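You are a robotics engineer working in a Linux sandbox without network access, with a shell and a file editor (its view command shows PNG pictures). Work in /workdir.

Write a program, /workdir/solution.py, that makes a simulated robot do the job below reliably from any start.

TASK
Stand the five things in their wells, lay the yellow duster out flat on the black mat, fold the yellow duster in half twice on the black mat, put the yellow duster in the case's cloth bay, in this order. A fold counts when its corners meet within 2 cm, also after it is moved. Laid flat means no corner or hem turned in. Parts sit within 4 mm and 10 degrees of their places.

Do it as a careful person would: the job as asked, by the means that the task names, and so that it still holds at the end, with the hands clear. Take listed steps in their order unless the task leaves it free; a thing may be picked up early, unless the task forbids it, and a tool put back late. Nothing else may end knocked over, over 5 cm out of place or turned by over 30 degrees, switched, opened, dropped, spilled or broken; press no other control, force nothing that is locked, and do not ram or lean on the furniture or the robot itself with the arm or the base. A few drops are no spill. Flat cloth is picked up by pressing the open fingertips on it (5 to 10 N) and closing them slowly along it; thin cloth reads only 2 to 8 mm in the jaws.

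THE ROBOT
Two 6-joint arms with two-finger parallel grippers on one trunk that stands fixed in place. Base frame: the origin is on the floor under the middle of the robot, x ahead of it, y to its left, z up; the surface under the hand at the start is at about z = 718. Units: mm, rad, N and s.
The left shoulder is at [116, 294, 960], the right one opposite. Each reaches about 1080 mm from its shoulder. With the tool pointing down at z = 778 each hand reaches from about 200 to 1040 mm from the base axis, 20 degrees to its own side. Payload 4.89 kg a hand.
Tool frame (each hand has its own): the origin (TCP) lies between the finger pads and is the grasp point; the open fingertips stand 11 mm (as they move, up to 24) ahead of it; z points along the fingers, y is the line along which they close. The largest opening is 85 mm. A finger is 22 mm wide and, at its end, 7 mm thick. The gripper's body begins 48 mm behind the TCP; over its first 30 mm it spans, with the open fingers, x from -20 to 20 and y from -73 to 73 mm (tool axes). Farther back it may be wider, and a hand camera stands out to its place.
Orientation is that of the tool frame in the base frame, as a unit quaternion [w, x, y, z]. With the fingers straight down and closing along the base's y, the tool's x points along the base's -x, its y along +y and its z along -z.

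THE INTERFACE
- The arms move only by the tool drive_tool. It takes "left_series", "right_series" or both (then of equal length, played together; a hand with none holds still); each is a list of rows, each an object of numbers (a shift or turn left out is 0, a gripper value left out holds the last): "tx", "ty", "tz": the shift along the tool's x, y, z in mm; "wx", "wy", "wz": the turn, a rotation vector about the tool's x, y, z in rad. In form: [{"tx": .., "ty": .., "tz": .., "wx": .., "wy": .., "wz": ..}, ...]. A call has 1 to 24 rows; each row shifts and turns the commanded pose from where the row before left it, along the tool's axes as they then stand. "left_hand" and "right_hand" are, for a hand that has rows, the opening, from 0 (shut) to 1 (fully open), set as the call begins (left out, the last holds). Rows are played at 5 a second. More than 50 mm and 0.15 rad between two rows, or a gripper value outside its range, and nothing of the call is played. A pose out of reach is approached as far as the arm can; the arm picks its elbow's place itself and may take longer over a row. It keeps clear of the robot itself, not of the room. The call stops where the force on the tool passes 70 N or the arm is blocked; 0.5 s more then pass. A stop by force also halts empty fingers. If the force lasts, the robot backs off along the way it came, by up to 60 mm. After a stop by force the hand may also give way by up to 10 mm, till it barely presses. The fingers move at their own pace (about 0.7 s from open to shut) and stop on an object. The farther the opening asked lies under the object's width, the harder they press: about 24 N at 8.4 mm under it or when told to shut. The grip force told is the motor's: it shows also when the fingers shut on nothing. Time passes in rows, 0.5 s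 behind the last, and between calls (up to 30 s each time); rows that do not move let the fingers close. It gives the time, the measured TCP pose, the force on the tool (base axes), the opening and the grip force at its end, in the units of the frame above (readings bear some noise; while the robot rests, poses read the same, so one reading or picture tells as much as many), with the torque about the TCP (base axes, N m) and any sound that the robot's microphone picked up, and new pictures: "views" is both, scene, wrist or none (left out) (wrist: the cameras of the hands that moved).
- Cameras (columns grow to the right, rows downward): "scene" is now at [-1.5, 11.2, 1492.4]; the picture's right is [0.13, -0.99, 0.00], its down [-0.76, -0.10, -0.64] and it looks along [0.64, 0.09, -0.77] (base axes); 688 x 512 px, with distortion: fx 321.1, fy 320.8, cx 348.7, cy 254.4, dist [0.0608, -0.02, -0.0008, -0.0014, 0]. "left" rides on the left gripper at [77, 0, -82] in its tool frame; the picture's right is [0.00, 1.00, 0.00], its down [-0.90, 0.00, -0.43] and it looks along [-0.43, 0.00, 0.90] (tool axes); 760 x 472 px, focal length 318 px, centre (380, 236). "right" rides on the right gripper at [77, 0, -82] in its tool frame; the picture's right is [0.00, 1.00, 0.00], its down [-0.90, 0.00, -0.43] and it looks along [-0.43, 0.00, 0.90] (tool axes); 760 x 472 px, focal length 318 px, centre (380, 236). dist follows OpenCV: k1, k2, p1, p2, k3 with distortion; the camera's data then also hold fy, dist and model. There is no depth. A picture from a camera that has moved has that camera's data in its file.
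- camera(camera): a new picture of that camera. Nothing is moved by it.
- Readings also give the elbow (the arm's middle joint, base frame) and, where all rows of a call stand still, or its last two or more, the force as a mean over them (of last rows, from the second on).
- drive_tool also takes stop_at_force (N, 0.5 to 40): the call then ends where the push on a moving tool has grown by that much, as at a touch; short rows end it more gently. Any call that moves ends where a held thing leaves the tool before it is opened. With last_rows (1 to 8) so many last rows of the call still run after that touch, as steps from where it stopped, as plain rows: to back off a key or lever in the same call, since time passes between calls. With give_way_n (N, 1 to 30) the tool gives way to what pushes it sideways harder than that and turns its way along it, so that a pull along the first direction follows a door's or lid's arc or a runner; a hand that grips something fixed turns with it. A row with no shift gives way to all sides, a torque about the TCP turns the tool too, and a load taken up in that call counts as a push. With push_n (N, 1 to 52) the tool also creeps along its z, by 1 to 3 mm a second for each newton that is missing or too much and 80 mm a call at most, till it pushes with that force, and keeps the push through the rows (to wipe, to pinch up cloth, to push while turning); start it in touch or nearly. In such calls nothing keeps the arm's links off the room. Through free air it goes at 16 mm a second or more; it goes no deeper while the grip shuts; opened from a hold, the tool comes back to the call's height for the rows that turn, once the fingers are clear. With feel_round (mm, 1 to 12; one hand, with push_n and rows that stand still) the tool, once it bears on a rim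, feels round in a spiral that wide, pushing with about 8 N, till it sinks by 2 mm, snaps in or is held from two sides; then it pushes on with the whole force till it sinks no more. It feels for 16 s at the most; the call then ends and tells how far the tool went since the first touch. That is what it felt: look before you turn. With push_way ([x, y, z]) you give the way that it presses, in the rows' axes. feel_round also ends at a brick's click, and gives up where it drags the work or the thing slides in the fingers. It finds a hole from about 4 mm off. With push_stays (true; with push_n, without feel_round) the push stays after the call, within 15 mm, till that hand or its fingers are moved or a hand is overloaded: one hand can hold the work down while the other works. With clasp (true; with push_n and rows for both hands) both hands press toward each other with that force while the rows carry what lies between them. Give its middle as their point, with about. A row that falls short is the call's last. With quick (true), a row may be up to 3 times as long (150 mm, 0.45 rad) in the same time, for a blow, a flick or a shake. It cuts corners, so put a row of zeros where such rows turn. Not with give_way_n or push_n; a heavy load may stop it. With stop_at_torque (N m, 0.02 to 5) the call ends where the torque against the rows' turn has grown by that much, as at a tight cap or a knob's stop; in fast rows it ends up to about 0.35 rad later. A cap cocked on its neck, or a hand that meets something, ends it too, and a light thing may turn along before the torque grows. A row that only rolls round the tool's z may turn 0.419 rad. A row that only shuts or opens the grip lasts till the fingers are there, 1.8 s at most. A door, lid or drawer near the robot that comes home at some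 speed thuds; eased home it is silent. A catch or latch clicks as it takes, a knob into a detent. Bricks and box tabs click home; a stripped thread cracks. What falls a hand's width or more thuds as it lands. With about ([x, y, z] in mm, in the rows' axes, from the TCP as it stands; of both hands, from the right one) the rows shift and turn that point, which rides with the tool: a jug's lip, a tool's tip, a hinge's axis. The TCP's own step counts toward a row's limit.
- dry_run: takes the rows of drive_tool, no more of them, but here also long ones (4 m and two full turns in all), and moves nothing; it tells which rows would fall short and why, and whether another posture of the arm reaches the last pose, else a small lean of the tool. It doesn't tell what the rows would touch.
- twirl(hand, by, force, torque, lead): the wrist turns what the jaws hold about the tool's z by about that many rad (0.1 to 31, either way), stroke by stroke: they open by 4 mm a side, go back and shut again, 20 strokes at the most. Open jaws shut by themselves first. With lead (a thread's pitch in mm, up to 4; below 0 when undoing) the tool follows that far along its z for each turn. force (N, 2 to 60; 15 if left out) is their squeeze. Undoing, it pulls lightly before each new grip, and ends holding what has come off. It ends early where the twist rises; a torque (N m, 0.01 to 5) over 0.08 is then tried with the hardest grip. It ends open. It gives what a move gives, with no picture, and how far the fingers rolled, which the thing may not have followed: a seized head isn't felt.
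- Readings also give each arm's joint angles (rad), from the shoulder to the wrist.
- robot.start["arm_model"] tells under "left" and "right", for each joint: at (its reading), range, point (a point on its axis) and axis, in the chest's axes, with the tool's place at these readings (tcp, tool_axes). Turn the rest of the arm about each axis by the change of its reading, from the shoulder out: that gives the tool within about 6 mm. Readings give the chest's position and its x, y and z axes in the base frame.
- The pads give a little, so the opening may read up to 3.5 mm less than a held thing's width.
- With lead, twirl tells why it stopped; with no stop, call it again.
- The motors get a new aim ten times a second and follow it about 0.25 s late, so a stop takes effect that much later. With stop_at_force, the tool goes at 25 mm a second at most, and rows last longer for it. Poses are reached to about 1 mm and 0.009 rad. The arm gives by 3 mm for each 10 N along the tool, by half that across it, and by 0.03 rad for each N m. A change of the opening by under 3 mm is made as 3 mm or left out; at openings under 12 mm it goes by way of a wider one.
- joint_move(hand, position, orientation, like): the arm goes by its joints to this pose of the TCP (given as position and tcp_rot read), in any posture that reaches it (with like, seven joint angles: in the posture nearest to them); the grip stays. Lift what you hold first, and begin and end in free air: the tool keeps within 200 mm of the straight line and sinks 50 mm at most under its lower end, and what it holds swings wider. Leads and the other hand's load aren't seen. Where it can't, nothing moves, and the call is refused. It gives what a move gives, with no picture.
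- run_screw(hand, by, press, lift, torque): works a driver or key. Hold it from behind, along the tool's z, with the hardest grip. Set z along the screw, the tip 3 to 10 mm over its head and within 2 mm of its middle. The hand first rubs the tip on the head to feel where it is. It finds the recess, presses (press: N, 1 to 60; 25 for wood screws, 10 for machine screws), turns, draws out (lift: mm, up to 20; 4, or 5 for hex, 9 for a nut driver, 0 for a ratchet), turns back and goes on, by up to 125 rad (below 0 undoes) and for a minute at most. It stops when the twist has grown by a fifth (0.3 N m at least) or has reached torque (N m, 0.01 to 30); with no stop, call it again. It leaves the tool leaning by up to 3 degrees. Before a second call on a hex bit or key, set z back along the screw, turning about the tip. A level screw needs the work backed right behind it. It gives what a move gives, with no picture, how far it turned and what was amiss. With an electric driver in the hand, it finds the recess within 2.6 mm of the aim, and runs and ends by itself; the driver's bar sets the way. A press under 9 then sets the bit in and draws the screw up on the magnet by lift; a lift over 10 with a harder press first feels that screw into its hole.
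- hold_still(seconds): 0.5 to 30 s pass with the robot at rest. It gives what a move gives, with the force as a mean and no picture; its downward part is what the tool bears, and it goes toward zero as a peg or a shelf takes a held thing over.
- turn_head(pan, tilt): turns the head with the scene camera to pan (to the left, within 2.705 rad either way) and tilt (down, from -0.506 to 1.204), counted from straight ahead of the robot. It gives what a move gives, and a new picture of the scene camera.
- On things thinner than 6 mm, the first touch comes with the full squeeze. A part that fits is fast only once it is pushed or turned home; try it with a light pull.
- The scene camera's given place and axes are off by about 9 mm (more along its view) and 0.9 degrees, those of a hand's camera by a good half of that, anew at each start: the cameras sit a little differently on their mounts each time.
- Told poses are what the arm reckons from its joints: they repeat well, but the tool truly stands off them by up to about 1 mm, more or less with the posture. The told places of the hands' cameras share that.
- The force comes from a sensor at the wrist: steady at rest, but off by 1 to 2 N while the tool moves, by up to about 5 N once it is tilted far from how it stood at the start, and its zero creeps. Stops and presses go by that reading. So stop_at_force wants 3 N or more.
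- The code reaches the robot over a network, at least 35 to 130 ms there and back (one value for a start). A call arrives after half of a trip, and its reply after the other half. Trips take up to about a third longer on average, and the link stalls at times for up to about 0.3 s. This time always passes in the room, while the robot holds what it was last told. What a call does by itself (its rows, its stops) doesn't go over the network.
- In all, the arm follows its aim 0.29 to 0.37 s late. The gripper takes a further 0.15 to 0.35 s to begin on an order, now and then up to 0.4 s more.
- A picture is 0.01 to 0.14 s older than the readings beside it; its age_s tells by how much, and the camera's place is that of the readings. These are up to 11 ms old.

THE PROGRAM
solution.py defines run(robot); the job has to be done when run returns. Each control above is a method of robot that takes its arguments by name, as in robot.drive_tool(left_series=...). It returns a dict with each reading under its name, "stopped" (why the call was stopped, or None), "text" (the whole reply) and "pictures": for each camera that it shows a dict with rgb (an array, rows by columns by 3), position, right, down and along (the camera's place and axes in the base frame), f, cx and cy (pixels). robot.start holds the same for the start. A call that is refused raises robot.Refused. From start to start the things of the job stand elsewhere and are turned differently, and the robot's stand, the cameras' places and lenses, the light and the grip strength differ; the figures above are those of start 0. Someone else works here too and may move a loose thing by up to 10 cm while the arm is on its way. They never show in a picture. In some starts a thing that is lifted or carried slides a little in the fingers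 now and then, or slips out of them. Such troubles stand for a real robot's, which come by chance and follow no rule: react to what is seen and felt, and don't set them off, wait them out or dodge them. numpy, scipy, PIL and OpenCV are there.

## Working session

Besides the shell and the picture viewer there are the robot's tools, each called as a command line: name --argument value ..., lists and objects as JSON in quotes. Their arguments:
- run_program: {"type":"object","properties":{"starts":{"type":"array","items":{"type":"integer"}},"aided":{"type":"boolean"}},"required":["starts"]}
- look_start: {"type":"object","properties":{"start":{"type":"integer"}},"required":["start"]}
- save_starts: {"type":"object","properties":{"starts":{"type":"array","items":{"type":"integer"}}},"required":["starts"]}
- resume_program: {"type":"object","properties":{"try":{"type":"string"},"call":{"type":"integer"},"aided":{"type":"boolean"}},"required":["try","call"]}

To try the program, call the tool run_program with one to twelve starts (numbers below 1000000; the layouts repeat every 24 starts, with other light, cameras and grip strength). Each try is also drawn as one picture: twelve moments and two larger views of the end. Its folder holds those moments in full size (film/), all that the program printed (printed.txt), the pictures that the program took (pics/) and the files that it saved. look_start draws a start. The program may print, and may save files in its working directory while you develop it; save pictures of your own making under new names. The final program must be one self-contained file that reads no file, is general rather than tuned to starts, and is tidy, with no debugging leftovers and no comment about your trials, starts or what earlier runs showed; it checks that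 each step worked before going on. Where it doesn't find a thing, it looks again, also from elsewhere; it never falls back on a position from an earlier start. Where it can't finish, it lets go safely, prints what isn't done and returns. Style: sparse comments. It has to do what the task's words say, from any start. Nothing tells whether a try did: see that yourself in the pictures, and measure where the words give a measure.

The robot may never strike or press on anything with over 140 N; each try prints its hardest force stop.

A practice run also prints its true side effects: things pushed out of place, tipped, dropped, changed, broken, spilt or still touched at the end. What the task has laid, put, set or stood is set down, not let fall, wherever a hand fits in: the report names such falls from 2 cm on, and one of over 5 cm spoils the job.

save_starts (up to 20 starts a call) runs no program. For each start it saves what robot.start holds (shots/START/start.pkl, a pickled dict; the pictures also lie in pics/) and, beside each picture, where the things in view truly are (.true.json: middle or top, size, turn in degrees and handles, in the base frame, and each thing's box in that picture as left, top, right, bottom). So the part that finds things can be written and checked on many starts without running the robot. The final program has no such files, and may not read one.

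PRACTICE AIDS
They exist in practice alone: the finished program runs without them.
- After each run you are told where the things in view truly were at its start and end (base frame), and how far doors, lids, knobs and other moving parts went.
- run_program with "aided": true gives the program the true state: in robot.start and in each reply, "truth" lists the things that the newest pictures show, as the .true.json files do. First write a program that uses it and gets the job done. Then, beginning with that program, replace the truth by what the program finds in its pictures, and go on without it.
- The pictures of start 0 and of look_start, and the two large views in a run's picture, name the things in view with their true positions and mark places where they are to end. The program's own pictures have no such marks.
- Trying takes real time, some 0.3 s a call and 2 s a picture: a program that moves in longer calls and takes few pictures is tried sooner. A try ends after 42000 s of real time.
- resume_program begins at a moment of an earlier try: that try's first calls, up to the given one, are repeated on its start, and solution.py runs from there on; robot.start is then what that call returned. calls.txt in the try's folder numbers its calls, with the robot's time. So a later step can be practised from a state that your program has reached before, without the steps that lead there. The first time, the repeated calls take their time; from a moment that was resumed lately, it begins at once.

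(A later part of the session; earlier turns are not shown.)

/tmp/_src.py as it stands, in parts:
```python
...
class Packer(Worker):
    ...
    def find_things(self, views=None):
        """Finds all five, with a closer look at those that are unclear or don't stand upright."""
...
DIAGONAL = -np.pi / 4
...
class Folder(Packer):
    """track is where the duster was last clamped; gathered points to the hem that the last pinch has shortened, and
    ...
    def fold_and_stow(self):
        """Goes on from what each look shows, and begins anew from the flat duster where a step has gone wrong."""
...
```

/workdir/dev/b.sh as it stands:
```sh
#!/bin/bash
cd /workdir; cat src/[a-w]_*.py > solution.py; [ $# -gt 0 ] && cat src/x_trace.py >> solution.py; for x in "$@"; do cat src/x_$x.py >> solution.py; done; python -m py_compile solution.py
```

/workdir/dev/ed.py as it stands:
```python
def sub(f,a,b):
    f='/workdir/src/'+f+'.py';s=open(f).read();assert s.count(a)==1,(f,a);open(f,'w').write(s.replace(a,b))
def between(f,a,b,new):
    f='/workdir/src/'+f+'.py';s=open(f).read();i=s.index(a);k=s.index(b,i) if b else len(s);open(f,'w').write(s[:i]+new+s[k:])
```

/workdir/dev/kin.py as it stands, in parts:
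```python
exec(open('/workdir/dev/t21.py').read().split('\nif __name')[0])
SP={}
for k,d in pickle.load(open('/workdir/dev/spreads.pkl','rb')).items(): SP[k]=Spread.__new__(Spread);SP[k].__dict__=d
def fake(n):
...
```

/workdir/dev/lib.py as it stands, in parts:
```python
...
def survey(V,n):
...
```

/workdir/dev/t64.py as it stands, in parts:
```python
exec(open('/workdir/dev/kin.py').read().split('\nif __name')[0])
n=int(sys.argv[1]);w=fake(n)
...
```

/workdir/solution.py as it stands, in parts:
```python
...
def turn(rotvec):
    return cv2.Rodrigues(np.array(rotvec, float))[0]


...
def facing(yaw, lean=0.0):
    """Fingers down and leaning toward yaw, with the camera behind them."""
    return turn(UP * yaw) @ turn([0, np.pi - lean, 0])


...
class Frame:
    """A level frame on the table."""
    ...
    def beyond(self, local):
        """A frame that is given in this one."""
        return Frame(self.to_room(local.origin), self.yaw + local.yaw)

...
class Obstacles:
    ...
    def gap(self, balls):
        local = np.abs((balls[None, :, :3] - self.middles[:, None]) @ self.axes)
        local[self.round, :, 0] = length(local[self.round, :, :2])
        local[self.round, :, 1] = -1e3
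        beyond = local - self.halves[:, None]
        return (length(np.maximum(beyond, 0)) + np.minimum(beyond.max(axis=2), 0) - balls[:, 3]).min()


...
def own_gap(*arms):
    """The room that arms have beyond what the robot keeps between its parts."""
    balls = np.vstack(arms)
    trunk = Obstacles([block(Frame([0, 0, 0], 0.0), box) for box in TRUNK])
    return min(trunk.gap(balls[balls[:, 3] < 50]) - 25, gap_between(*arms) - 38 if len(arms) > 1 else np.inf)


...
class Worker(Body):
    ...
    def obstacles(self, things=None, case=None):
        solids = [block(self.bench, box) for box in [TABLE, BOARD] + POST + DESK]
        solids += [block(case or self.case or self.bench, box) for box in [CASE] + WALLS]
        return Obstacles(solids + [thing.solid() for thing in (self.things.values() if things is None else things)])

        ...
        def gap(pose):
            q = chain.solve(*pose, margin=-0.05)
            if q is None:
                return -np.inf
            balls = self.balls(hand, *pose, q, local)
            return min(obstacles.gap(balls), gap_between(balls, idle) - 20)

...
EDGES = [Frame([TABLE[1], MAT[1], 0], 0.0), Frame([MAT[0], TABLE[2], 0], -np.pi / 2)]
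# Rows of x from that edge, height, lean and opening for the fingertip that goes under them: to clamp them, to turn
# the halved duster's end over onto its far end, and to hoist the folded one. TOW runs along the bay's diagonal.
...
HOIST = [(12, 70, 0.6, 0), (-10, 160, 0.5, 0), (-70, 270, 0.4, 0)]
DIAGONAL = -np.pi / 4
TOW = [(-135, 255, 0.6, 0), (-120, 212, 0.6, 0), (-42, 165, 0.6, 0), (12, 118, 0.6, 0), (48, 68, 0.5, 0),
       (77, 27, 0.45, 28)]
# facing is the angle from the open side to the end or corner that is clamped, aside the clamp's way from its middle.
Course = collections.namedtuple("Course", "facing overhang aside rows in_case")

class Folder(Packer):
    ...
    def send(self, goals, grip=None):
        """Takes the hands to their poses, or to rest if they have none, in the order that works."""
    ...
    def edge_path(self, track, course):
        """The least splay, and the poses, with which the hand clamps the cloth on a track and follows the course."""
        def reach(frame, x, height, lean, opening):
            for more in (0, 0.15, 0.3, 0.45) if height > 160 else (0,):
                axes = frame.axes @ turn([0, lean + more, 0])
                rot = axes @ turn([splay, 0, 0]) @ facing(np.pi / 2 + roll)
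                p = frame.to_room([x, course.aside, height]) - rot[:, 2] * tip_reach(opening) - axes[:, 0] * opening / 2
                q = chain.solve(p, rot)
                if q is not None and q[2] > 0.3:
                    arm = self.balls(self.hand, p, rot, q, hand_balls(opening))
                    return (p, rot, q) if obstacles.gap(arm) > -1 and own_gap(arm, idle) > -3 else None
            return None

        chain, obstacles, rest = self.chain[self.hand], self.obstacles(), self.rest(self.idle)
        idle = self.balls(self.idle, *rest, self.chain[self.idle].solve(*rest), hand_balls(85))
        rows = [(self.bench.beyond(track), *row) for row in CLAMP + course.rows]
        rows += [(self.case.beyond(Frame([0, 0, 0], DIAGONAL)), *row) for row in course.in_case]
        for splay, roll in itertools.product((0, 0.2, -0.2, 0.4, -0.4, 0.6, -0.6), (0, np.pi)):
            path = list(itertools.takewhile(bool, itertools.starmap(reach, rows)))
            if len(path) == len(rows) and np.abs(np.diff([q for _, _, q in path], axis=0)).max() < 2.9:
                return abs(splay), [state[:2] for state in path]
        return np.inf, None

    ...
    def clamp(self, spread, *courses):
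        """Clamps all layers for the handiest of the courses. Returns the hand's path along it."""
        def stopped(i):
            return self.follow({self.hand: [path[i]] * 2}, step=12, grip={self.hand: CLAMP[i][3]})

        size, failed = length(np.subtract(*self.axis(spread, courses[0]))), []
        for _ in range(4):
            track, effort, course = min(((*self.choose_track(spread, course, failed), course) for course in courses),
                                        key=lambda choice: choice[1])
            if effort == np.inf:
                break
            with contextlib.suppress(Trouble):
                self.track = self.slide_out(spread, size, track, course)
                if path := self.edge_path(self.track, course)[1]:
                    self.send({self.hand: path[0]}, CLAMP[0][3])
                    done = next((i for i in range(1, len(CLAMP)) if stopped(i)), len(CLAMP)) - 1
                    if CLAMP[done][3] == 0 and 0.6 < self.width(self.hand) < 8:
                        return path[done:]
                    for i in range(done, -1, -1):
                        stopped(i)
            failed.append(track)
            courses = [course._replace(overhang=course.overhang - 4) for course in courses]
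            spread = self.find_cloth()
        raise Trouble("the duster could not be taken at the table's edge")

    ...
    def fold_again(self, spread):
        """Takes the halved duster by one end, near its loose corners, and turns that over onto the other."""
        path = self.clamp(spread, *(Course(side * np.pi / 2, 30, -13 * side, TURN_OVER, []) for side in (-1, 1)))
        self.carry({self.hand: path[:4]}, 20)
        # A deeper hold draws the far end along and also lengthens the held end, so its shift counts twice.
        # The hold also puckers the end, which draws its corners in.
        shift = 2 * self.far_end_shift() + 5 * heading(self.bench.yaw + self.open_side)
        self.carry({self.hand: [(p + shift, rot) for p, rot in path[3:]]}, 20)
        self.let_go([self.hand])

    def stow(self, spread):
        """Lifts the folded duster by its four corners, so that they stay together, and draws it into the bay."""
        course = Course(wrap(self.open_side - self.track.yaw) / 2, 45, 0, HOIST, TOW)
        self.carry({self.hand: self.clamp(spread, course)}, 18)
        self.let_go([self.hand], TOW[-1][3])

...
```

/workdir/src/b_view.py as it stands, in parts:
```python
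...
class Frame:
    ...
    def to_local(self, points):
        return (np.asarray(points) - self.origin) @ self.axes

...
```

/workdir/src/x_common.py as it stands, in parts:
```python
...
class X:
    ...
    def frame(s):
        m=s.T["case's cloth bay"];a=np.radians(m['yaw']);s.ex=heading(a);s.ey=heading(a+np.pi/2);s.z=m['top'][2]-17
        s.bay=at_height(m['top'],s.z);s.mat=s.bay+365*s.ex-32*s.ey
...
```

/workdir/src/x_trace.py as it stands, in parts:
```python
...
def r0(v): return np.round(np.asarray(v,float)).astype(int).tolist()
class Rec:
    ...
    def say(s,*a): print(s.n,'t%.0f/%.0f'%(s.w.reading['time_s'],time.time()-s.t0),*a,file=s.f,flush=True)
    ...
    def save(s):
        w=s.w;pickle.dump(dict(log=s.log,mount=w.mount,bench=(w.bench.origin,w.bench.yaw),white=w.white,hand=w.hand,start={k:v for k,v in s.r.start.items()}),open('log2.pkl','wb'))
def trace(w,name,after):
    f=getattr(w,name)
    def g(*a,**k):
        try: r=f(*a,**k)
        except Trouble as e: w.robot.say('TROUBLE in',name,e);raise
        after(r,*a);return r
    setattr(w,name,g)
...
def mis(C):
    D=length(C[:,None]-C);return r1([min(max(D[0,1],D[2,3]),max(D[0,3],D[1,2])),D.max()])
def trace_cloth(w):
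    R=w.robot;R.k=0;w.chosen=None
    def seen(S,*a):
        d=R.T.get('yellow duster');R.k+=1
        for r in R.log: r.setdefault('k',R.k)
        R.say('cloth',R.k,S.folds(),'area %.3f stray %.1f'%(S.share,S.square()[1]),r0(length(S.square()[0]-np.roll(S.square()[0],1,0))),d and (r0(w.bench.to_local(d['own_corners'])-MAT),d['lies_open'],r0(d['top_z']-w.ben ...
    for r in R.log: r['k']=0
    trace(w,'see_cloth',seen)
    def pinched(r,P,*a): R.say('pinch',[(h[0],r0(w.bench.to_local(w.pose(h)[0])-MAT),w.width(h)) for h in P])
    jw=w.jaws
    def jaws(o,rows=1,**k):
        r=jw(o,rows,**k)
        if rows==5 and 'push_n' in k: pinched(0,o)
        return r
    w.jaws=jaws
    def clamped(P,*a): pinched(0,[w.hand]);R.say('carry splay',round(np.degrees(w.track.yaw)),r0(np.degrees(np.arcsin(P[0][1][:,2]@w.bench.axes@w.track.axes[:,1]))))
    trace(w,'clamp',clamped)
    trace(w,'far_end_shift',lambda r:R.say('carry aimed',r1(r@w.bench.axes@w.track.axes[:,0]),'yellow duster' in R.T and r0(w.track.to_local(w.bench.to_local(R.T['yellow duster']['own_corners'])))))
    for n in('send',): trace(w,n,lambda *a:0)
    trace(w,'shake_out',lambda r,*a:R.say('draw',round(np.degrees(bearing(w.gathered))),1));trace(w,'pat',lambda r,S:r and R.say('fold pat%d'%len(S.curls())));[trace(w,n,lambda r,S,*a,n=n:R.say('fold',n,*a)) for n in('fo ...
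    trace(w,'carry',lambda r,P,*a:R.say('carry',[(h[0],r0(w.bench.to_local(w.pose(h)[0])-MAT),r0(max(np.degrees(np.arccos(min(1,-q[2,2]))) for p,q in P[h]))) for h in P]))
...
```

```bash
cd /workdir && python - <<'E'
exec(open('dev/ed.py').read())
f='h_fold'
between(f,'# Rows of x from that edge','DIAGONAL =','''# Rows of x from that edge, height, lean and opening for the fingertip that goes under them.
CLAMP = [(40, 30, 0.45, 76), (37, -25, 0.6, 76), (7, -45, 0.85, 76), (7, 4, 0.85, 76), (7, 4, 0.85, 50),
         (7, 4, 0.85, 25), (7, 4, 0.85, 0)]
# The rising finger would turn a drooping corner under, so corners are stroked outward first.
STROKE_AND_CLAMP = CLAMP[:3] + [(19, -15, 0.85, 76), (22, 8, 0.8, 76), (22, -40, 0.8, 76)] + CLAMP[2:]
# The halved duster's end is turned over onto its far end. The hand tilts toward the loose corners, by a row's fifth
# number, so that the inner one lands on its face and not on its tip.
FAR_END = -221
TURN_OVER = [(12, 70, 0.5, 0), (12, 130, 0.25, 0), (-48, 128, 0, 0), (FAR_END + 110, 95, -0.3, 0, 0.15),
             (FAR_END + 51, 55, -0.3, 0, 0.3), (FAR_END + 29, 20, -0.3, 0, 0.3)]
# The folded duster is hoisted, and then towed into the bay along its diagonal.
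HOIST = [(12, 70, 0.6, 0), (-10, 160, 0.5, 0), (-70, 270, 0.4, 0)]
''')
sub(f,'"facing overhang aside rows in_case"','"facing overhang aside clamp rows in_case"')
sub(f,'''        def reach(frame, x, height, lean, opening):
            for more in (0, 0.15, 0.3, 0.45) if height > 160 else (0,):
                axes = frame.axes @ turn([0, lean + more, 0])
                rot = axes @ turn([splay, 0, 0]) @ facing(np.pi / 2 + roll)
''','''        def reach(frame, x, height, lean, opening, tilt=0):
            for more, share in itertools.product((0, 0.15, 0.3, 0.45) if height > 160 else [0], (1, 0.5, 0)):
                axes = frame.axes @ turn([0, lean + more, 0])
                rot = axes @ turn([splay - share * tilt * np.sign(course.aside), 0, 0]) @ facing(np.pi / 2 + roll)
''')
sub(f,'''                    return (p, rot, q) if obstacles.gap(arm) > -1 and own_gap(arm, idle) > -3 else None
''','''                    if obstacles.gap(arm) > -1 and own_gap(arm, idle) > -3:
                        return p, rot, q
''')
sub(f,'for row in CLAMP + course.rows]','for row in course.clamp + course.rows]')
sub(f,'grip={self.hand: CLAMP[i][3]})','grip={self.hand: course.clamp[i][3]})')
sub(f,'''                    self.send({self.hand: path[0]}, CLAMP[0][3])
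                    done = next((i for i in range(1, len(CLAMP)) if stopped(i)), len(CLAMP)) - 1
                    if CLAMP[done][3] == 0 and''','''                    self.send({self.hand: path[0]}, course.clamp[0][3])
                    done = next(filter(stopped, range(1, len(course.clamp))), len(course.clamp)) - 1
                    if course.clamp[done][3] == 0 and''')
sub(f,'''        path = self.clamp(spread, *(Course(side * np.pi / 2, 30, -13 * side, TURN_OVER, []) for side in (-1, 1)))''','''        path = self.clamp(spread, *(Course(way * np.pi / 2, 30, -13 * way, CLAMP, TURN_OVER, []) for way in (-1, 1)))''')
sub(f,'45, 0, HOIST, TOW)','45, 0, STROKE_AND_CLAMP, HOIST, TOW)')
sub(f,'''            for more, share in itertools.product((0, 0.15, 0.3, 0.45) if height > 160 else [0], (1, 0.5, 0)):
''','''            for more, share in itertools.product((0, 0.15, 0.3, 0.45) if height > 160 else [0],
                                                 (1, 0.5, 0) if tilt else [0]):
''')
E
cat > dev/t89.py <<'E'
exec(open('/workdir/dev/kin.py').read().split('\nif __name')[0])
for n in map(int,sys.argv[1:]):
    w=fake(n);t0=time.time();out=[]
    for edge in EDGES:
        for aside in (13,-13):
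            s=''
            for y in np.arange(-105,106,42):
                tr=edge.beyond(Frame([0,y,0],0.));sp,P=w.edge_path(tr,Course(0,30,aside,CLAMP,TURN_OVER,[]))
                ax=w.bench.beyond(tr).axes[:,1]
                s+='.' if P is None else str(int(round(abs(np.arcsin(P[-1][1][:,2]@ax)-np.arcsin(P[0][1][:,2]@ax))/.15)))
            out.append(s)
        for cl in (CLAMP,STROKE_AND_CLAMP):
            out.append(''.join('.' if (sp:=w.edge_path(edge.beyond(Frame([0,y,0],0.)),Course(0,45,0,cl,HOIST,TOW))[0])>9 else str(int(round(sp*10))) for y in np.arange(-105,106,42)))
        out.append('|')
    print(n,*out,round(time.time()-t0))
E
python dev/t89.py 5036 5037 5038 5039 5040 5041 5042 5043 5044 5045 5066 5069 5013 20; dev/b.sh; awk 'length>120' solution.py
```

```text
Traceback (most recent call last):
  File "/workdir/dev/t89.py", line 1, in <module>
    exec(open('/workdir/dev/kin.py').read().split('\nif __name')[0])
    ~~~~^^^^^^^^^^^^^^^^^^^^^^^^^^^^^^^^^^^^^^^^^^^^^^^^^^^^^^^^^^^^
  File "<string>", line 3, in <module>
FileNotFoundError: [Errno 2] No such file or directory: '/workdir/dev/spreads.pkl'
```

```bash
cd /workdir && python -c "
import pickle;pickle.dump({},open('dev/spreads.pkl','wb'))"; (python dev/t89.py 5036 5037 5038 5039 5040 5041 5042 > dev/o1.txt 2>&1 &); python dev/t89.py 5043 5044 5045 5066 5069 5013 20; sleep 5; cat dev/o1.txt
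```

```text
5043 222221 222222 000000 000000 | 222222 222222 000246 000246 | 1
5044 222222 222222 000000 000000 | 222222 222222 002466 002466 | 1
5045 ...... ...... ...... ...... | 222... 2222.. 246... 246... | 1
5066 222222 222222 620000 620000 | 22222. 222222 02446. 02446. | 1
5069 ...... ...... ...... ...... | 222... 2222.. 246... 246... | 1
5013 ...... ...... ...... ...... | 222210 222222 000000 000000 | 1
20 222222 222222 000000 000000 | 2222.. 22222. 2246.. 2246.. | 1
5036 .....2 ...... ...... ...... | 2222.. 2222.. 2446.. 2446.. | 1
5037 222222 222222 000000 000000 | 2222.. 22222. 24466. 24466. | 1
5038 222222 222222 000000 000000 | 22222. 222222 024466 024466 | 1
5039 222222 222222 000000 000000 | 2222.. 22222. 24466. 24466. | 1
5040 222222 222222 000000 000000 | 22222. 222222 02446. 02446. | 1
5041 222222 222222 000000 000000 | 222222 222222 002246 002246 | 1
5042 212.11 .2222. 664.20 664.20 | 22222. 222222 002466 002466 | 1
```

```bash
cd /workdir && cat > src/x_y.py <<'E'
class Late(Exception): pass
def run(robot):
    R=Rec(robot);w=R.w=Folder(R)
    try:
        w.find_things(w.survey());trace_cloth(w);so=w.shake_out;st=w.settle;cg=corner_gap
        def shake(S,*a):
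            if time.time()-R.t0>(2900 if S.share>.85 else 2500): raise Late
            so(S,*a)
        def gap(*a):
            g=cg(*a);R.say('gap',round(g,1));return g
        def settle(S):
            ok=st(S);C=w.case.beyond(Frame([0,0,0],DIAGONAL)).to_local(R.T['yellow duster']['own_corners'])
            R.say('settled',ok,r0(C),mis(C)[1]);return ok
        globals()['corner_gap']=gap;w.shake_out=shake;w.settle=settle
        for _ in range(3): w.fold_and_stow()
    except Late: pass
    except Exception: print(traceback.format_exc()[-300:])
    R.say('end');R.save()
E
dev/b.sh y
```

```text
(no output)
```

run_program --starts '[4032,4033,4034,4035,4036,4037,4038,4039,4040,4041,4042,4043]' --aided true

```text
start 4032: the program ran to its end; ended at 447 s after 182 calls; force stops 0; side effects: none; picture: runs/129_start4032/film.png
truly, at the start (base frame, mm): brass slide middle [732.0, 296.0, 757.0], turned -53.0 degrees; fret paste tin middle [839.0, 545.0, 747.0], turned -25.0 degrees; pocket tuner middle [684.0, 355.0, 750.0], turned -10.0 degrees; gloss cleaner bottle middle [836.0, 437.0, 769.0], turned -57.0 degrees; string oil bottle middle [755.0, 453.0, 761.0], turned 154.0 degrees; yellow duster middle [658.0, 19.0, 732.0], its own corners [[586.0, -24.0, 716.0], [665.0, 39.0, 716.0], [799.0, 54.0, 716.0], [643.0, -82.0, 716.0]], 31% lying open; black mat top [631.0, 11.0, 715.0], turned 49.0 degrees; case's cloth bay top [895.0, 266.0, 732.0], turned -131.0 degrees
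truly, at the end (base frame, mm): brass slide middle [732.0, 296.0, 757.0], turned -53.0 degrees; fret paste tin middle [839.0, 545.0, 747.0], turned -25.0 degrees; pocket tuner middle [684.0, 355.0, 750.0], turned -10.0 degrees; gloss cleaner bottle middle [836.0, 437.0, 769.0], turned -57.0 degrees; string oil bottle middle [755.0, 453.0, 761.0], turned 154.0 degrees; yellow duster middle [888.0, 267.0, 735.0], its own corners [[787.0, 258.0, 735.0], [786.0, 261.0, 734.0], [788.0, 258.0, 742.0], [786.0, 260.0, 738.0]], 26% lying open; black mat top [631.0, 11.0, 715.0], turned 49.0 degrees; case's cloth bay top [895.0, 266.0, 732.0], turned -131.0 degrees; care case job board middle [897.0, 357.0, 721.0], turned -131.0 degrees; care case middle [941.0, 319.0, 743.0], turned -131.0 degrees
truly, parts that move: cassette winder crank turns from 0 (shut) to 360 (open) degrees: -0 at the start, -0 to -0 on the way, -0 at the end
, in settle
    self.pat(corner.to_room([-2, 0, 3]), heading(DIAGONAL))
    ~~~~~~~~^^^^^^^^^^^^^^^^^^^^^^^^^^^^^^^^^^^^^^^^^^^^^^^
  File "solution.py", line 2064, in g
    after(r,*a);return r
    ~~~~~^^^^^^
TypeError: trace_cloth.<locals>.<lambda>() takes 2 positional arguments but 3 were given

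start 4033: the program ran to its end; ended at 406 s after 150 calls; force stops 0; side effects: none; picture: runs/129_start4033/film.png
truly, at the start (base frame, mm): brass slide middle [921.0, 581.0, 750.0], turned 139.0 degrees; fret paste tin middle [671.0, 387.0, 747.0], turned -62.0 degrees; pocket tuner middle [992.0, 571.0, 755.0], turned -122.0 degrees; gloss cleaner bottle middle [768.0, 341.0, 775.0], turned -168.0 degrees; string oil bottle middle [937.0, 476.0, 766.0], turned 126.0 degrees; yellow duster middle [596.0, 69.0, 737.0], its own corners [[538.0, 1.0, 721.0], [576.0, 108.0, 723.0], [702.0, 145.0, 721.0], [600.0, -1.0, 721.0]], 30% lying open; black mat top [602.0, 47.0, 720.0], turned 39.0 degrees; case's cloth bay top [908.0, 249.0, 737.0], turned -141.0 degrees; coiled lead middle [841.0, -261.0, 1280.0], turned -141.0 degrees; coiled lead middle [833.0, -395.0, 1130.0], turned -51.0 degrees; care case job board middle [926.0, 338.0, 726.0], turned -141.0 degrees
truly, at the end (base frame, mm): fret paste tin middle [671.0, 387.0, 747.0], turned -62.0 degrees; gloss cleaner bottle middle [768.0, 341.0, 775.0], turned -168.0 degrees; yellow duster middle [604.0, 52.0, 722.0], its own corners [[578.0, -168.0, 721.0], [385.0, 80.0, 724.0], [634.0, 273.0, 721.0], [803.0, 27.0, 721.0]], 100% lying open; black mat top [602.0, 47.0, 720.0], turned 39.0 degrees; care case job board middle [926.0, 338.0, 726.0], turned -141.0 degrees; care case middle [962.0, 293.0, 748.0], turned -141.0 degrees; coiled lead middle [833.0, -395.0, 1130.0], turned -51.0 degrees
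truly, parts that move: cassette winder crank turns from 0 (shut) to 360 (open) degrees: -0 at the start, -0 to -0 on the way, -0 at the end
, line 1986, in fold_and_stow
    self.pat(corner, unit(corner - spread.middle))
    ~~~~~~~~^^^^^^^^^^^^^^^^^^^^^^^^^^^^^^^^^^^^^^
  File "solution.py", line 2064, in g
    after(r,*a);return r
    ~~~~~^^^^^^
TypeError: trace_cloth.<locals>.<lambda>() takes 2 positional arguments but 3 were given

start 4034: the program ran to its end; ended at 628 s after 257 calls; force stops 0; side effects: none; picture: runs/129_start4034/film.png
truly, at the start (base frame, mm): brass slide middle [949.0, 495.0, 766.0], turned -7.0 degrees; fret paste tin middle [803.0, 415.0, 752.0], turned 176.0 degrees; pocket tuner middle [753.0, 314.0, 759.0], turned 135.0 degrees; gloss cleaner bottle middle [906.0, 399.0, 778.0], turned 31.0 degrees; string oil bottle middle [697.0, 288.0, 770.0], turned 66.0 degrees; yellow duster middle [620.0, -84.0, 744.0], its own corners [[546.0, -145.0, 725.0], [625.0, -89.0, 726.0], [736.0, -47.0, 725.0], [612.0, -183.0, 725.0]], 30% lying open; black mat top [598.0, -58.0, 724.0], turned 41.0 degrees; case's cloth bay top [894.0, 159.0, 741.0], turned -139.0 degrees
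truly, at the end (base frame, mm): brass slide middle [949.0, 495.0, 766.0], turned -7.0 degrees; fret paste tin middle [803.0, 415.0, 752.0], turned 176.0 degrees; pocket tuner middle [753.0, 314.0, 759.0], turned 135.0 degrees; gloss cleaner bottle middle [906.0, 399.0, 778.0], turned 31.0 degrees; string oil bottle middle [697.0, 288.0, 770.0], turned 66.0 degrees; yellow duster middle [887.0, 161.0, 744.0], its own corners [[785.0, 167.0, 746.0], [785.0, 166.0, 742.0], [786.0, 168.0, 751.0], [784.0, 171.0, 749.0]], 26% lying open; black mat top [598.0, -58.0, 724.0], turned 41.0 degrees; case's cloth bay top [894.0, 159.0, 741.0], turned -139.0 degrees; care case job board middle [908.0, 249.0, 730.0], turned -139.0 degrees; care case middle [946.0, 205.0, 752.0], turned -139.0 degrees; coiled lead middle [852.0, -488.0, 1134.0], turned -49.0 degrees
truly, parts that move: cassette winder crank turns from 0 (shut) to 360 (open) degrees: -0 at the start, -0 to -0 on the way, -0 at the end
, in settle
    self.pat(corner.to_room([-2, 0, 3]), heading(DIAGONAL))
    ~~~~~~~~^^^^^^^^^^^^^^^^^^^^^^^^^^^^^^^^^^^^^^^^^^^^^^^
  File "solution.py", line 2064, in g
    after(r,*a);return r
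    ~~~~~^^^^^^
TypeError: trace_cloth.<locals>.<lambda>() takes 2 positional arguments but 3 were given

start 4035: the program ran to its end; ended at 311 s after 111 calls; force stops 0; side effects: none; picture: runs/129_start4035/film.png
truly, at the start (base frame, mm): brass slide middle [689.0, 356.0, 769.0], turned -118.0 degrees; fret paste tin middle [970.0, 597.0, 759.0], turned -28.0 degrees; pocket tuner middle [846.0, 573.0, 750.0], turned 56.0 degrees; gloss cleaner bottle middle [757.0, 390.0, 782.0], turned 142.0 degrees; string oil bottle middle [879.0, 515.0, 773.0], turned 148.0 degrees; yellow duster middle [682.0, 50.0, 744.0], its own corners [[615.0, 13.0, 728.0], [692.0, 54.0, 729.0], [806.0, 79.0, 728.0], [676.0, -57.0, 728.0]], 32% lying open; black mat top [655.0, 34.0, 727.0], turned 47.0 degrees; case's cloth bay top [926.0, 280.0, 744.0], turned -133.0 degrees
truly, at the end (base frame, mm): brass slide middle [689.0, 356.0, 769.0], turned -118.0 degrees; fret paste tin middle [970.0, 597.0, 759.0], turned -28.0 degrees; gloss cleaner bottle middle [757.0, 390.0, 782.0], turned 142.0 degrees; yellow duster middle [642.0, 63.0, 729.0], its own corners [[618.0, 261.0, 728.0], [858.0, 67.0, 735.0], [648.0, -160.0, 728.0], [423.0, 60.0, 734.0]], 98% lying open; black mat top [655.0, 34.0, 727.0], turned 47.0 degrees; case's cloth bay top [926.0, 280.0, 744.0], turned -133.0 degrees; care case job board middle [931.0, 371.0, 733.0], turned -133.0 degrees; care case middle [974.0, 332.0, 755.0], turned -133.0 degrees
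truly, parts that move: cassette winder crank turns from 0 (shut) to 360 (open) degrees: -0 at the start, -0 to -0 on the way, -0 at the end
, line 1986, in fold_and_stow
    self.pat(corner, unit(corner - spread.middle))
    ~~~~~~~~^^^^^^^^^^^^^^^^^^^^^^^^^^^^^^^^^^^^^^
  File "solution.py", line 2064, in g
    after(r,*a);return r
    ~~~~~^^^^^^
TypeError: trace_cloth.<locals>.<lambda>() takes 2 positional arguments but 3 were given

start 4036: the program ran to its end; ended at 617 s after 225 calls; force stops 0; side effects: none; picture: runs/129_start4036/film.png
truly, at the start (base frame, mm): brass slide middle [769.0, 485.0, 746.0], turned 16.0 degrees; fret paste tin middle [891.0, 628.0, 745.0], turned 125.0 degrees; pocket tuner middle [707.0, 350.0, 751.0], turned -118.0 degrees; gloss cleaner bottle middle [925.0, 526.0, 771.0], turned -94.0 degrees; string oil bottle middle [857.0, 479.0, 762.0], turned -64.0 degrees; yellow duster middle [692.0, 31.0, 736.0], its own corners [[641.0, -49.0, 717.0], [704.0, 20.0, 717.0], [793.0, 80.0, 717.0], [696.0, -49.0, 717.0]], 27% lying open; case's cloth bay top [910.0, 259.0, 733.0], turned -130.0 degrees
truly, at the end (base frame, mm): brass slide middle [769.0, 485.0, 746.0], turned 16.0 degrees; pocket tuner middle [707.0, 350.0, 751.0], turned -118.0 degrees; yellow duster middle [657.0, 4.0, 718.0], its own corners [[879.0, 27.0, 717.0], [676.0, -203.0, 729.0], [434.0, -15.0, 717.0], [640.0, 226.0, 717.0]], 99% lying open; black mat top [652.0, -1.0, 716.0], turned 50.0 degrees; care case job board middle [910.0, 350.0, 722.0], turned -130.0 degrees; care case middle [955.0, 313.0, 744.0], turned -130.0 degrees
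truly, parts that move: cassette winder crank turns from 0 (shut) to 360 (open) degrees: -0 at the start, -0 to -0 on the way, -0 at the end
, line 1986, in fold_and_stow
    self.pat(corner, unit(corner - spread.middle))
    ~~~~~~~~^^^^^^^^^^^^^^^^^^^^^^^^^^^^^^^^^^^^^^
  File "solution.py", line 2064, in g
    after(r,*a);return r
    ~~~~~^^^^^^
TypeError: trace_cloth.<locals>.<lambda>() takes 2 positional arguments but 3 were given

start 4037: the program ran to its end; ended at 1298 s after 480 calls; force stops 0; side effects: none; picture: runs/129_start4037/film.png
truly, at the start (base frame, mm): brass slide middle [828.0, 479.0, 745.0], turned 26.0 degrees; fret paste tin middle [807.0, 389.0, 747.0], turned 176.0 degrees; pocket tuner middle [641.0, 182.0, 750.0], turned -132.0 degrees; gloss cleaner bottle middle [675.0, 233.0, 769.0], turned -123.0 degrees; string oil bottle middle [623.0, 127.0, 761.0], turned -153.0 degrees; yellow duster middle [626.0, -118.0, 734.0], its own corners [[565.0, -161.0, 716.0], [635.0, -106.0, 716.0], [752.0, -70.0, 716.0], [596.0, -171.0, 727.0]], 27% lying open; black mat top [556.0, -129.0, 715.0], turned 47.0 degrees; case's cloth bay top [831.0, 114.0, 732.0], turned -133.0 degrees; care case job board middle [836.0, 204.0, 721.0], turned -133.0 degrees; care case middle [879.0, 165.0, 743.0], turned -133.0 degrees; hand microphone middle [794.0, 614.0, 769.0], turned 50.0 degrees; coiled lead middle [837.0, -401.0, 1275.0], turned -133.0 degrees
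truly, at the end (base frame, mm): fret paste tin middle [807.0, 389.0, 747.0], turned 176.0 degrees; pocket tuner middle [641.0, 182.0, 750.0], turned -132.0 degrees; gloss cleaner bottle middle [675.0, 233.0, 769.0], turned -123.0 degrees; string oil bottle middle [623.0, 127.0, 761.0], turned -153.0 degrees; yellow duster middle [528.0, -124.0, 717.0], its own corners [[512.0, -343.0, 719.0], [707.0, -141.0, 716.0], [541.0, 93.0, 722.0], [325.0, -110.0, 738.0]], 96% lying open; black mat top [556.0, -129.0, 715.0], turned 47.0 degrees; case's cloth bay top [831.0, 114.0, 732.0], turned -133.0 degrees; coiled lead middle [848.0, -534.0, 1125.0], turned -43.0 degrees; coiled lead middle [837.0, -401.0, 1275.0], turned -133.0 degrees
truly, parts that move: cassette winder crank turns from 0 (shut) to 360 (open) degrees: -0 at the start, -0 to -0 on the way, -0 at the end
, line 1986, in fold_and_stow
    self.pat(corner, unit(corner - spread.middle))
    ~~~~~~~~^^^^^^^^^^^^^^^^^^^^^^^^^^^^^^^^^^^^^^
  File "solution.py", line 2064, in g
    after(r,*a);return r
    ~~~~~^^^^^^
TypeError: trace_cloth.<locals>.<lambda>() takes 2 positional arguments but 3 were given

start 4038: the program ran to its end; ended at 574 s after 236 calls; force stops 0; side effects: none; picture: runs/129_start4038/film.png
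truly, at the start (base frame, mm): brass slide middle [748.0, 344.0, 756.0], turned 105.0 degrees; fret paste tin middle [751.0, 439.0, 746.0], turned -124.0 degrees; pocket tuner middle [972.0, 607.0, 737.0], turned 58.0 degrees; gloss cleaner bottle middle [616.0, 314.0, 768.0], turned 50.0 degrees; string oil bottle middle [837.0, 454.0, 760.0], turned 14.0 degrees; yellow duster middle [569.0, 52.0, 733.0], its own corners [[507.0, -15.0, 715.0], [573.0, 61.0, 726.0], [674.0, 140.0, 715.0], [564.0, -18.0, 715.0]], 29% lying open; black mat top [590.0, 17.0, 714.0], turned 44.0 degrees; case's cloth bay top [874.0, 249.0, 731.0], turned -136.0 degrees
truly, at the end (base frame, mm): brass slide middle [748.0, 344.0, 756.0], turned 105.0 degrees; fret paste tin middle [751.0, 439.0, 746.0], turned -124.0 degrees; gloss cleaner bottle middle [616.0, 314.0, 768.0], turned 50.0 degrees; string oil bottle middle [837.0, 454.0, 760.0], turned 14.0 degrees; yellow duster middle [872.0, 248.0, 735.0], its own corners [[772.0, 245.0, 736.0], [769.0, 252.0, 735.0], [769.0, 241.0, 734.0], [768.0, 245.0, 732.0]], 27% lying open; black mat top [590.0, 17.0, 714.0], turned 44.0 degrees; case's cloth bay top [874.0, 249.0, 731.0], turned -136.0 degrees; care case job board middle [883.0, 340.0, 720.0], turned -136.0 degrees; care case middle [924.0, 298.0, 742.0], turned -136.0 degrees; coiled lead middle [865.0, -399.0, 1124.0], turned -46.0 degrees
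truly, parts that move: cassette winder crank turns from 0 (shut) to 360 (open) degrees: -0 at the start, -0 to -0 on the way, -0 at the end
, in settle
    self.pat(corner.to_room([-2, 0, 3]), heading(DIAGONAL))
    ~~~~~~~~^^^^^^^^^^^^^^^^^^^^^^^^^^^^^^^^^^^^^^^^^^^^^^^
  File "solution.py", line 2064, in g
    after(r,*a);return r
    ~~~~~^^^^^^
TypeError: trace_cloth.<locals>.<lambda>() takes 2 positional arguments but 3 were given

start 4039: the program ran to its end; ended at 691 s after 276 calls; force stops 0; side effects: none; picture: runs/129_start4039/film.png
truly, at the start (base frame, mm): brass slide middle [944.0, 596.0, 744.0], turned -49.0 degrees; fret paste tin middle [898.0, 520.0, 746.0], turned -7.0 degrees; pocket tuner middle [983.0, 537.0, 737.0], turned -78.0 degrees; gloss cleaner bottle middle [744.0, 409.0, 769.0], turned 110.0 degrees; string oil bottle middle [711.0, 250.0, 760.0], turned -127.0 degrees; yellow duster middle [624.0, 10.0, 732.0], its own corners [[560.0, -54.0, 715.0], [627.0, 29.0, 715.0], [729.0, 54.0, 715.0], [630.0, -83.0, 716.0]], 29% lying open; black mat top [593.0, -24.0, 714.0], turned 45.0 degrees; case's cloth bay top [876.0, 209.0, 731.0], turned -135.0 degrees; coiled lead middle [863.0, -305.0, 1274.0], turned -135.0 degrees
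truly, at the end (base frame, mm): fret paste tin middle [898.0, 520.0, 746.0], turned -7.0 degrees; gloss cleaner bottle middle [744.0, 409.0, 769.0], turned 110.0 degrees; string oil bottle middle [711.0, 250.0, 760.0], turned -127.0 degrees; yellow duster middle [876.0, 205.0, 735.0], its own corners [[773.0, 213.0, 741.0], [776.0, 207.0, 738.0], [774.0, 210.0, 732.0], [778.0, 202.0, 743.0]], 26% lying open; black mat top [593.0, -24.0, 714.0], turned 45.0 degrees; case's cloth bay top [876.0, 209.0, 731.0], turned -135.0 degrees; care case job board middle [885.0, 300.0, 720.0], turned -135.0 degrees; care case middle [926.0, 258.0, 742.0], turned -135.0 degrees; coiled lead middle [869.0, -439.0, 1124.0], turned -45.0 degrees
truly, parts that move: cassette winder crank turns from 0 (shut) to 360 (open) degrees: -0 at the start, -0 to -0 on the way, -0 at the end
, in settle
    self.pat(corner.to_room([-2, 0, 3]), heading(DIAGONAL))
    ~~~~~~~~^^^^^^^^^^^^^^^^^^^^^^^^^^^^^^^^^^^^^^^^^^^^^^^
  File "solution.py", line 2064, in g
    after(r,*a);return r
    ~~~~~^^^^^^
TypeError: trace_cloth.<locals>.<lambda>() takes 2 positional arguments but 3 were given

start 4040: the program ran to its end; ended at 331 s after 125 calls; force stops 0; side effects: none; picture: runs/129_start4040/film.png
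truly, at the start (base frame, mm): brass slide middle [949.0, 611.0, 753.0], turned 122.0 degrees; fret paste tin middle [777.0, 438.0, 755.0], turned -136.0 degrees; pocket tuner middle [854.0, 463.0, 758.0], turned 30.0 degrees; gloss cleaner bottle middle [931.0, 508.0, 778.0], turned 37.0 degrees; string oil bottle middle [657.0, 271.0, 769.0], turned -177.0 degrees; yellow duster middle [682.0, 3.0, 741.0], its own corners [[608.0, -55.0, 724.0], [688.0, 4.0, 728.0], [812.0, 63.0, 724.0], [662.0, -65.0, 724.0]], 30% lying open; black mat top [650.0, -22.0, 723.0], turned 50.0 degrees; case's cloth bay top [912.0, 234.0, 740.0], turned -130.0 degrees
truly, at the end (base frame, mm): brass slide middle [949.0, 611.0, 753.0], turned 122.0 degrees; fret paste tin middle [777.0, 438.0, 755.0], turned -136.0 degrees; pocket tuner middle [854.0, 463.0, 758.0], turned 30.0 degrees; gloss cleaner bottle middle [931.0, 508.0, 778.0], turned 37.0 degrees; string oil bottle middle [657.0, 271.0, 769.0], turned -177.0 degrees; yellow duster middle [656.0, -24.0, 724.0], its own corners [[433.0, -42.0, 724.0], [637.0, 195.0, 724.0], [879.0, -10.0, 724.0], [675.0, -242.0, 724.0]], 100% lying open; black mat top [650.0, -22.0, 723.0], turned 50.0 degrees
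truly, parts that move: cassette winder crank turns from 0 (shut) to 360 (open) degrees: -0 at the start, -0 to -0 on the way, -0 at the end
, line 1986, in fold_and_stow
    self.pat(corner, unit(corner - spread.middle))
    ~~~~~~~~^^^^^^^^^^^^^^^^^^^^^^^^^^^^^^^^^^^^^^
  File "solution.py", line 2064, in g
    after(r,*a);return r
    ~~~~~^^^^^^
TypeError: trace_cloth.<locals>.<lambda>() takes 2 positional arguments but 3 were given

start 4041: the program ran to its end; ended at 440 s after 184 calls; force stops 0; side effects: none; picture: runs/129_start4041/film.png
truly, at the start (base frame, mm): brass slide middle [736.0, 505.0, 761.0], turned -48.0 degrees; fret paste tin middle [958.0, 671.0, 739.0], turned 134.0 degrees; pocket tuner middle [695.0, 440.0, 754.0], turned -158.0 degrees; gloss cleaner bottle middle [593.0, 404.0, 762.0], turned 106.0 degrees; string oil bottle middle [811.0, 482.0, 765.0], turned 139.0 degrees; yellow duster middle [654.0, 95.0, 737.0], its own corners [[581.0, 72.0, 720.0], [646.0, 124.0, 724.0], [777.0, 127.0, 720.0], [638.0, 14.0, 721.0]], 32% lying open; black mat top [595.0, 69.0, 719.0], turned 48.0 degrees; case's cloth bay top [864.0, 318.0, 736.0], turned -132.0 degrees; coiled lead middle [881.0, -196.0, 1279.0], turned -132.0 degrees; coiled lead middle [895.0, -330.0, 1129.0], turned -42.0 degrees
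truly, at the end (base frame, mm): brass slide middle [736.0, 505.0, 761.0], turned -48.0 degrees; pocket tuner middle [695.0, 440.0, 754.0], turned -158.0 degrees; gloss cleaner bottle middle [593.0, 404.0, 762.0], turned 106.0 degrees; string oil bottle middle [811.0, 482.0, 765.0], turned 139.0 degrees; yellow duster middle [861.0, 319.0, 740.0], its own corners [[763.0, 301.0, 742.0], [760.0, 303.0, 740.0], [758.0, 305.0, 738.0], [761.0, 306.0, 737.0]], 26% lying open; black mat top [595.0, 69.0, 719.0], turned 48.0 degrees; case's cloth bay top [864.0, 318.0, 736.0], turned -132.0 degrees; care case job board middle [868.0, 409.0, 725.0], turned -132.0 degrees; care case middle [911.0, 370.0, 747.0], turned -132.0 degrees
truly, parts that move: cassette winder crank turns from 0 (shut) to 360 (open) degrees: -0 at the start, -0 to -0 on the way, -0 at the end
, in settle
    self.pat(corner.to_room([-2, 0, 3]), heading(DIAGONAL))
    ~~~~~~~~^^^^^^^^^^^^^^^^^^^^^^^^^^^^^^^^^^^^^^^^^^^^^^^
  File "solution.py", line 2064, in g
    after(r,*a);return r
    ~~~~~^^^^^^
TypeError: trace_cloth.<locals>.<lambda>() takes 2 positional arguments but 3 were given

start 4042: the program ran to its end; ended at 214 s after 77 calls; force stops 0; side effects: none; picture: runs/129_start4042/film.png
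truly, at the start (base frame, mm): brass slide middle [833.0, 431.0, 725.0], turned 44.0 degrees; fret paste tin middle [880.0, 360.0, 745.0], turned 38.0 degrees; pocket tuner middle [695.0, 197.0, 748.0], turned 93.0 degrees; gloss cleaner bottle middle [795.0, 294.0, 768.0], turned 2.0 degrees; string oil bottle middle [788.0, 364.0, 747.0], turned 136.0 degrees; yellow duster middle [593.0, -149.0, 729.0], its own corners [[530.0, -212.0, 714.0], [582.0, -127.0, 714.0], [710.0, -83.0, 714.0], [586.0, -235.0, 714.0]], 28% lying open; case's cloth bay top [881.0, 99.0, 730.0], turned -136.0 degrees; care case job board middle [891.0, 190.0, 719.0], turned -136.0 degrees; hand microphone middle [866.0, 601.0, 768.0], turned 48.0 degrees; care case middle [932.0, 148.0, 741.0], turned -136.0 degrees
truly, at the end (base frame, mm): fret paste tin middle [880.0, 360.0, 745.0], turned 38.0 degrees; pocket tuner middle [695.0, 197.0, 748.0], turned 93.0 degrees; yellow duster middle [564.0, -89.0, 715.0], its own corners [[548.0, 108.0, 714.0], [785.0, -86.0, 714.0], [562.0, -312.0, 714.0], [344.0, -82.0, 714.0]], 96% lying open; black mat top [597.0, -132.0, 713.0], turned 44.0 degrees; case's cloth bay top [881.0, 99.0, 730.0], turned -136.0 degrees; care case job board middle [891.0, 190.0, 719.0], turned -136.0 degrees; coiled lead middle [872.0, -549.0, 1123.0], turned -46.0 degrees; care case middle [932.0, 148.0, 741.0], turned -136.0 degrees
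truly, parts that move: cassette winder crank turns from 0 (shut) to 360 (open) degrees: -0 at the start, -0 to -0 on the way, -0 at the end
, line 1986, in fold_and_stow
    self.pat(corner, unit(corner - spread.middle))
    ~~~~~~~~^^^^^^^^^^^^^^^^^^^^^^^^^^^^^^^^^^^^^^
  File "solution.py", line 2064, in g
    after(r,*a);return r
    ~~~~~^^^^^^
TypeError: trace_cloth.<locals>.<lambda>() takes 2 positional arguments but 3 were given

start 4043: the program ran to its end; ended at 567 s after 228 calls; force stops 0; side effects: none; picture: runs/129_start4043/film.png
truly, at the start (base frame, mm): brass slide middle [879.0, 479.0, 755.0], turned 139.0 degrees; fret paste tin middle [872.0, 383.0, 757.0], turned -162.0 degrees; pocket tuner middle [705.0, 260.0, 760.0], turned -37.0 degrees; gloss cleaner bottle middle [823.0, 438.0, 768.0], turned -143.0 degrees; string oil bottle middle [944.0, 562.0, 751.0], turned 9.0 degrees; yellow duster middle [715.0, 5.0, 742.0], its own corners [[640.0, -15.0, 726.0], [722.0, 12.0, 731.0], [865.0, 25.0, 726.0], [673.0, -93.0, 726.0]], 32% lying open; black mat top [650.0, -21.0, 725.0], turned 42.0 degrees; case's cloth bay top [943.0, 199.0, 742.0], turned -138.0 degrees
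truly, at the end (base frame, mm): brass slide middle [879.0, 479.0, 755.0], turned 139.0 degrees; fret paste tin middle [872.0, 383.0, 757.0], turned -162.0 degrees; pocket tuner middle [705.0, 260.0, 760.0], turned -37.0 degrees; gloss cleaner bottle middle [823.0, 438.0, 768.0], turned -143.0 degrees; string oil bottle middle [944.0, 562.0, 751.0], turned 9.0 degrees; yellow duster middle [939.0, 198.0, 746.0], its own corners [[837.0, 199.0, 743.0], [843.0, 188.0, 754.0], [833.0, 200.0, 747.0], [833.0, 196.0, 745.0]], 26% lying open; black mat top [650.0, -21.0, 725.0], turned 42.0 degrees; case's cloth bay top [943.0, 199.0, 742.0], turned -138.0 degrees; care case job board middle [956.0, 289.0, 731.0], turned -138.0 degrees; care case middle [995.0, 246.0, 753.0], turned -138.0 degrees; coiled lead middle [908.0, -448.0, 1135.0], turned -48.0 degrees
truly, parts that move: cassette winder crank turns from 0 (shut) to 360 (open) degrees: -0 at the start, -0 to -0 on the way, -0 at the end
, in settle
    self.pat(corner.to_room([-2, 0, 3]), heading(DIAGONAL))
    ~~~~~~~~^^^^^^^^^^^^^^^^^^^^^^^^^^^^^^^^^^^^^^^^^^^^^^^
  File "solution.py", line 2064, in g
    after(r,*a);return r
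    ~~~~~^^^^^^
TypeError: trace_cloth.<locals>.<lambda>() takes 2 positional arguments but 3 were given
```

```bash
cd /workdir; sed -i "s/trace(w,'pat',lambda r,S:r and R.say('fold pat%d'%len(S.curls())))/trace(w,'pat',lambda *a:R.say('pat'))/" src/x_trace.py; dev/b.sh; python - <<'E'
import glob,re,numpy as np
for f in sorted(glob.glob('runs/129*/trace.txt')):
    L=open(f).read().split('\n');out=[]
    for i,l in enumerate(L):
        t=l.split()
        if ' cloth ' in l:
            d=eval(l[l.index('(['):]) if '([' in l else None
            out.append('%s%.2f/%s'%('' if t[4]=='None' else 'F'+t[4]+':',float(t[6]),t[8].split('.')[0])+('(%.0f)'%d[3][1] if d and float(t[6])<.29 and t[4]!='None' else ''))
            if t[4]=='2' and abs(d[0][0][0])<250: out.append(str((np.array(d[0])-min(d[0],key=lambda c:c[2])).tolist()).replace(' ',''))
        elif ' draw ' in l: out.append({'90':'N','180':'W','-90':'S','-180':'W'}[t[3]])
        elif 'STOP' in l or 'SHORT' in l or 'TROUBLE' in l: out.append('!')
    print(f[14:18],*out)
E
```

```text
4032 0.32/62 N 0.57/45 S F0:0.99/7 F1:0.52/3 0.45/2 F2:0.27/3(8) [[1,-4,1],[0,0,0],[0,0,7],[-2,-1,5]] 0.23/17 F2:0.26/3(9)
4033 0.30/39 N 0.39/46 W 0.40/41 S 0.77/23 N 0.97/26 S 0.99/15 W F0:1.00/8
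4034 0.31/42 N 0.44/67 S 0.44/60 W 0.45/44 S 0.91/43 N 0.94/30 S F0:1.00/3 F1:0.51/3 0.44/1 F2:0.26/4(20) [[1,-2,1],[0,0,0],[0,16,9],[-4,2,11]] 0.23/18 F2:0.26/4(10)
4035 0.32/49 N 0.38/36 S 0.38/48 W 0.56/53 S 0.98/9
4036 0.28/55 N 0.29/48 N 0.48/39 W 0.43/37 S 0.42/39 S 0.42/43 S 0.69/29 W 0.96/31 S 0.97/25 N 0.97/16 W F0:1.00/8
4037 0.28/41 N 0.52/22 W 0.93/26 N F0:1.01/4 F1:0.52/4 0.45/3 0.27/6 N 0.27/6 N 0.30/26 S 0.30/24 W 0.26/21 N 0.26/20 N 0.41/37 W 0.41/44 W 0.40/52 N 0.38/28 S 0.32/26 W 0.47/41 S 0.44/44 N 0.45/46 N 0.42/50 W 0.47/25 S 0.73/16 S 0.97/21
4038 0.30/33 N 0.32/37 N 0.48/43 W 0.43/17 S 0.96/6 ! N F0:1.00/3 F1:0.51/4 0.44/3 F2:0.27/7(14) [[-2,3,5],[-7,5,2],[4,-4,2],[0,0,0]] 0.24/20 F2:0.27/9(11)
4039 0.29/46 N 0.42/56 W 0.47/89 S 0.47/80 N 0.48/48 S 0.48/57 W 0.76/14 S F0:0.98/8 F1:0.51/4 0.44/1 F2:0.26/5(18) [[-8,3,10],[3,0,9],[0,0,0],[7,0,16]] 0.23/20 F2:0.26/5(14)
4040 0.31/35 ! N 0.32/38 N 0.52/28 W 0.53/31 W 0.96/13 N F0:1.00/6
4041 0.34/46 N 0.60/44 N F0:0.99/6 F1:0.52/4 0.45/3 F2:0.27/3(7) [[2,0,5],[2,-2,3],[-1,-5,1],[0,0,0]] 0.23/18 F2:0.26/3(8)
4042 0.29/38 N 0.51/73 S F0:0.97/4
4043 0.32/46 N 0.39/37 S 0.41/39 S 0.79/26 S F0:1.00/4 F1:0.51/3 0.44/2 F2:0.26/8(20) [[0,0,0],[12,-2,15],[-5,-2,5],[-1,-6,2]] 0.23/19 F2:0.26/5(17)
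```

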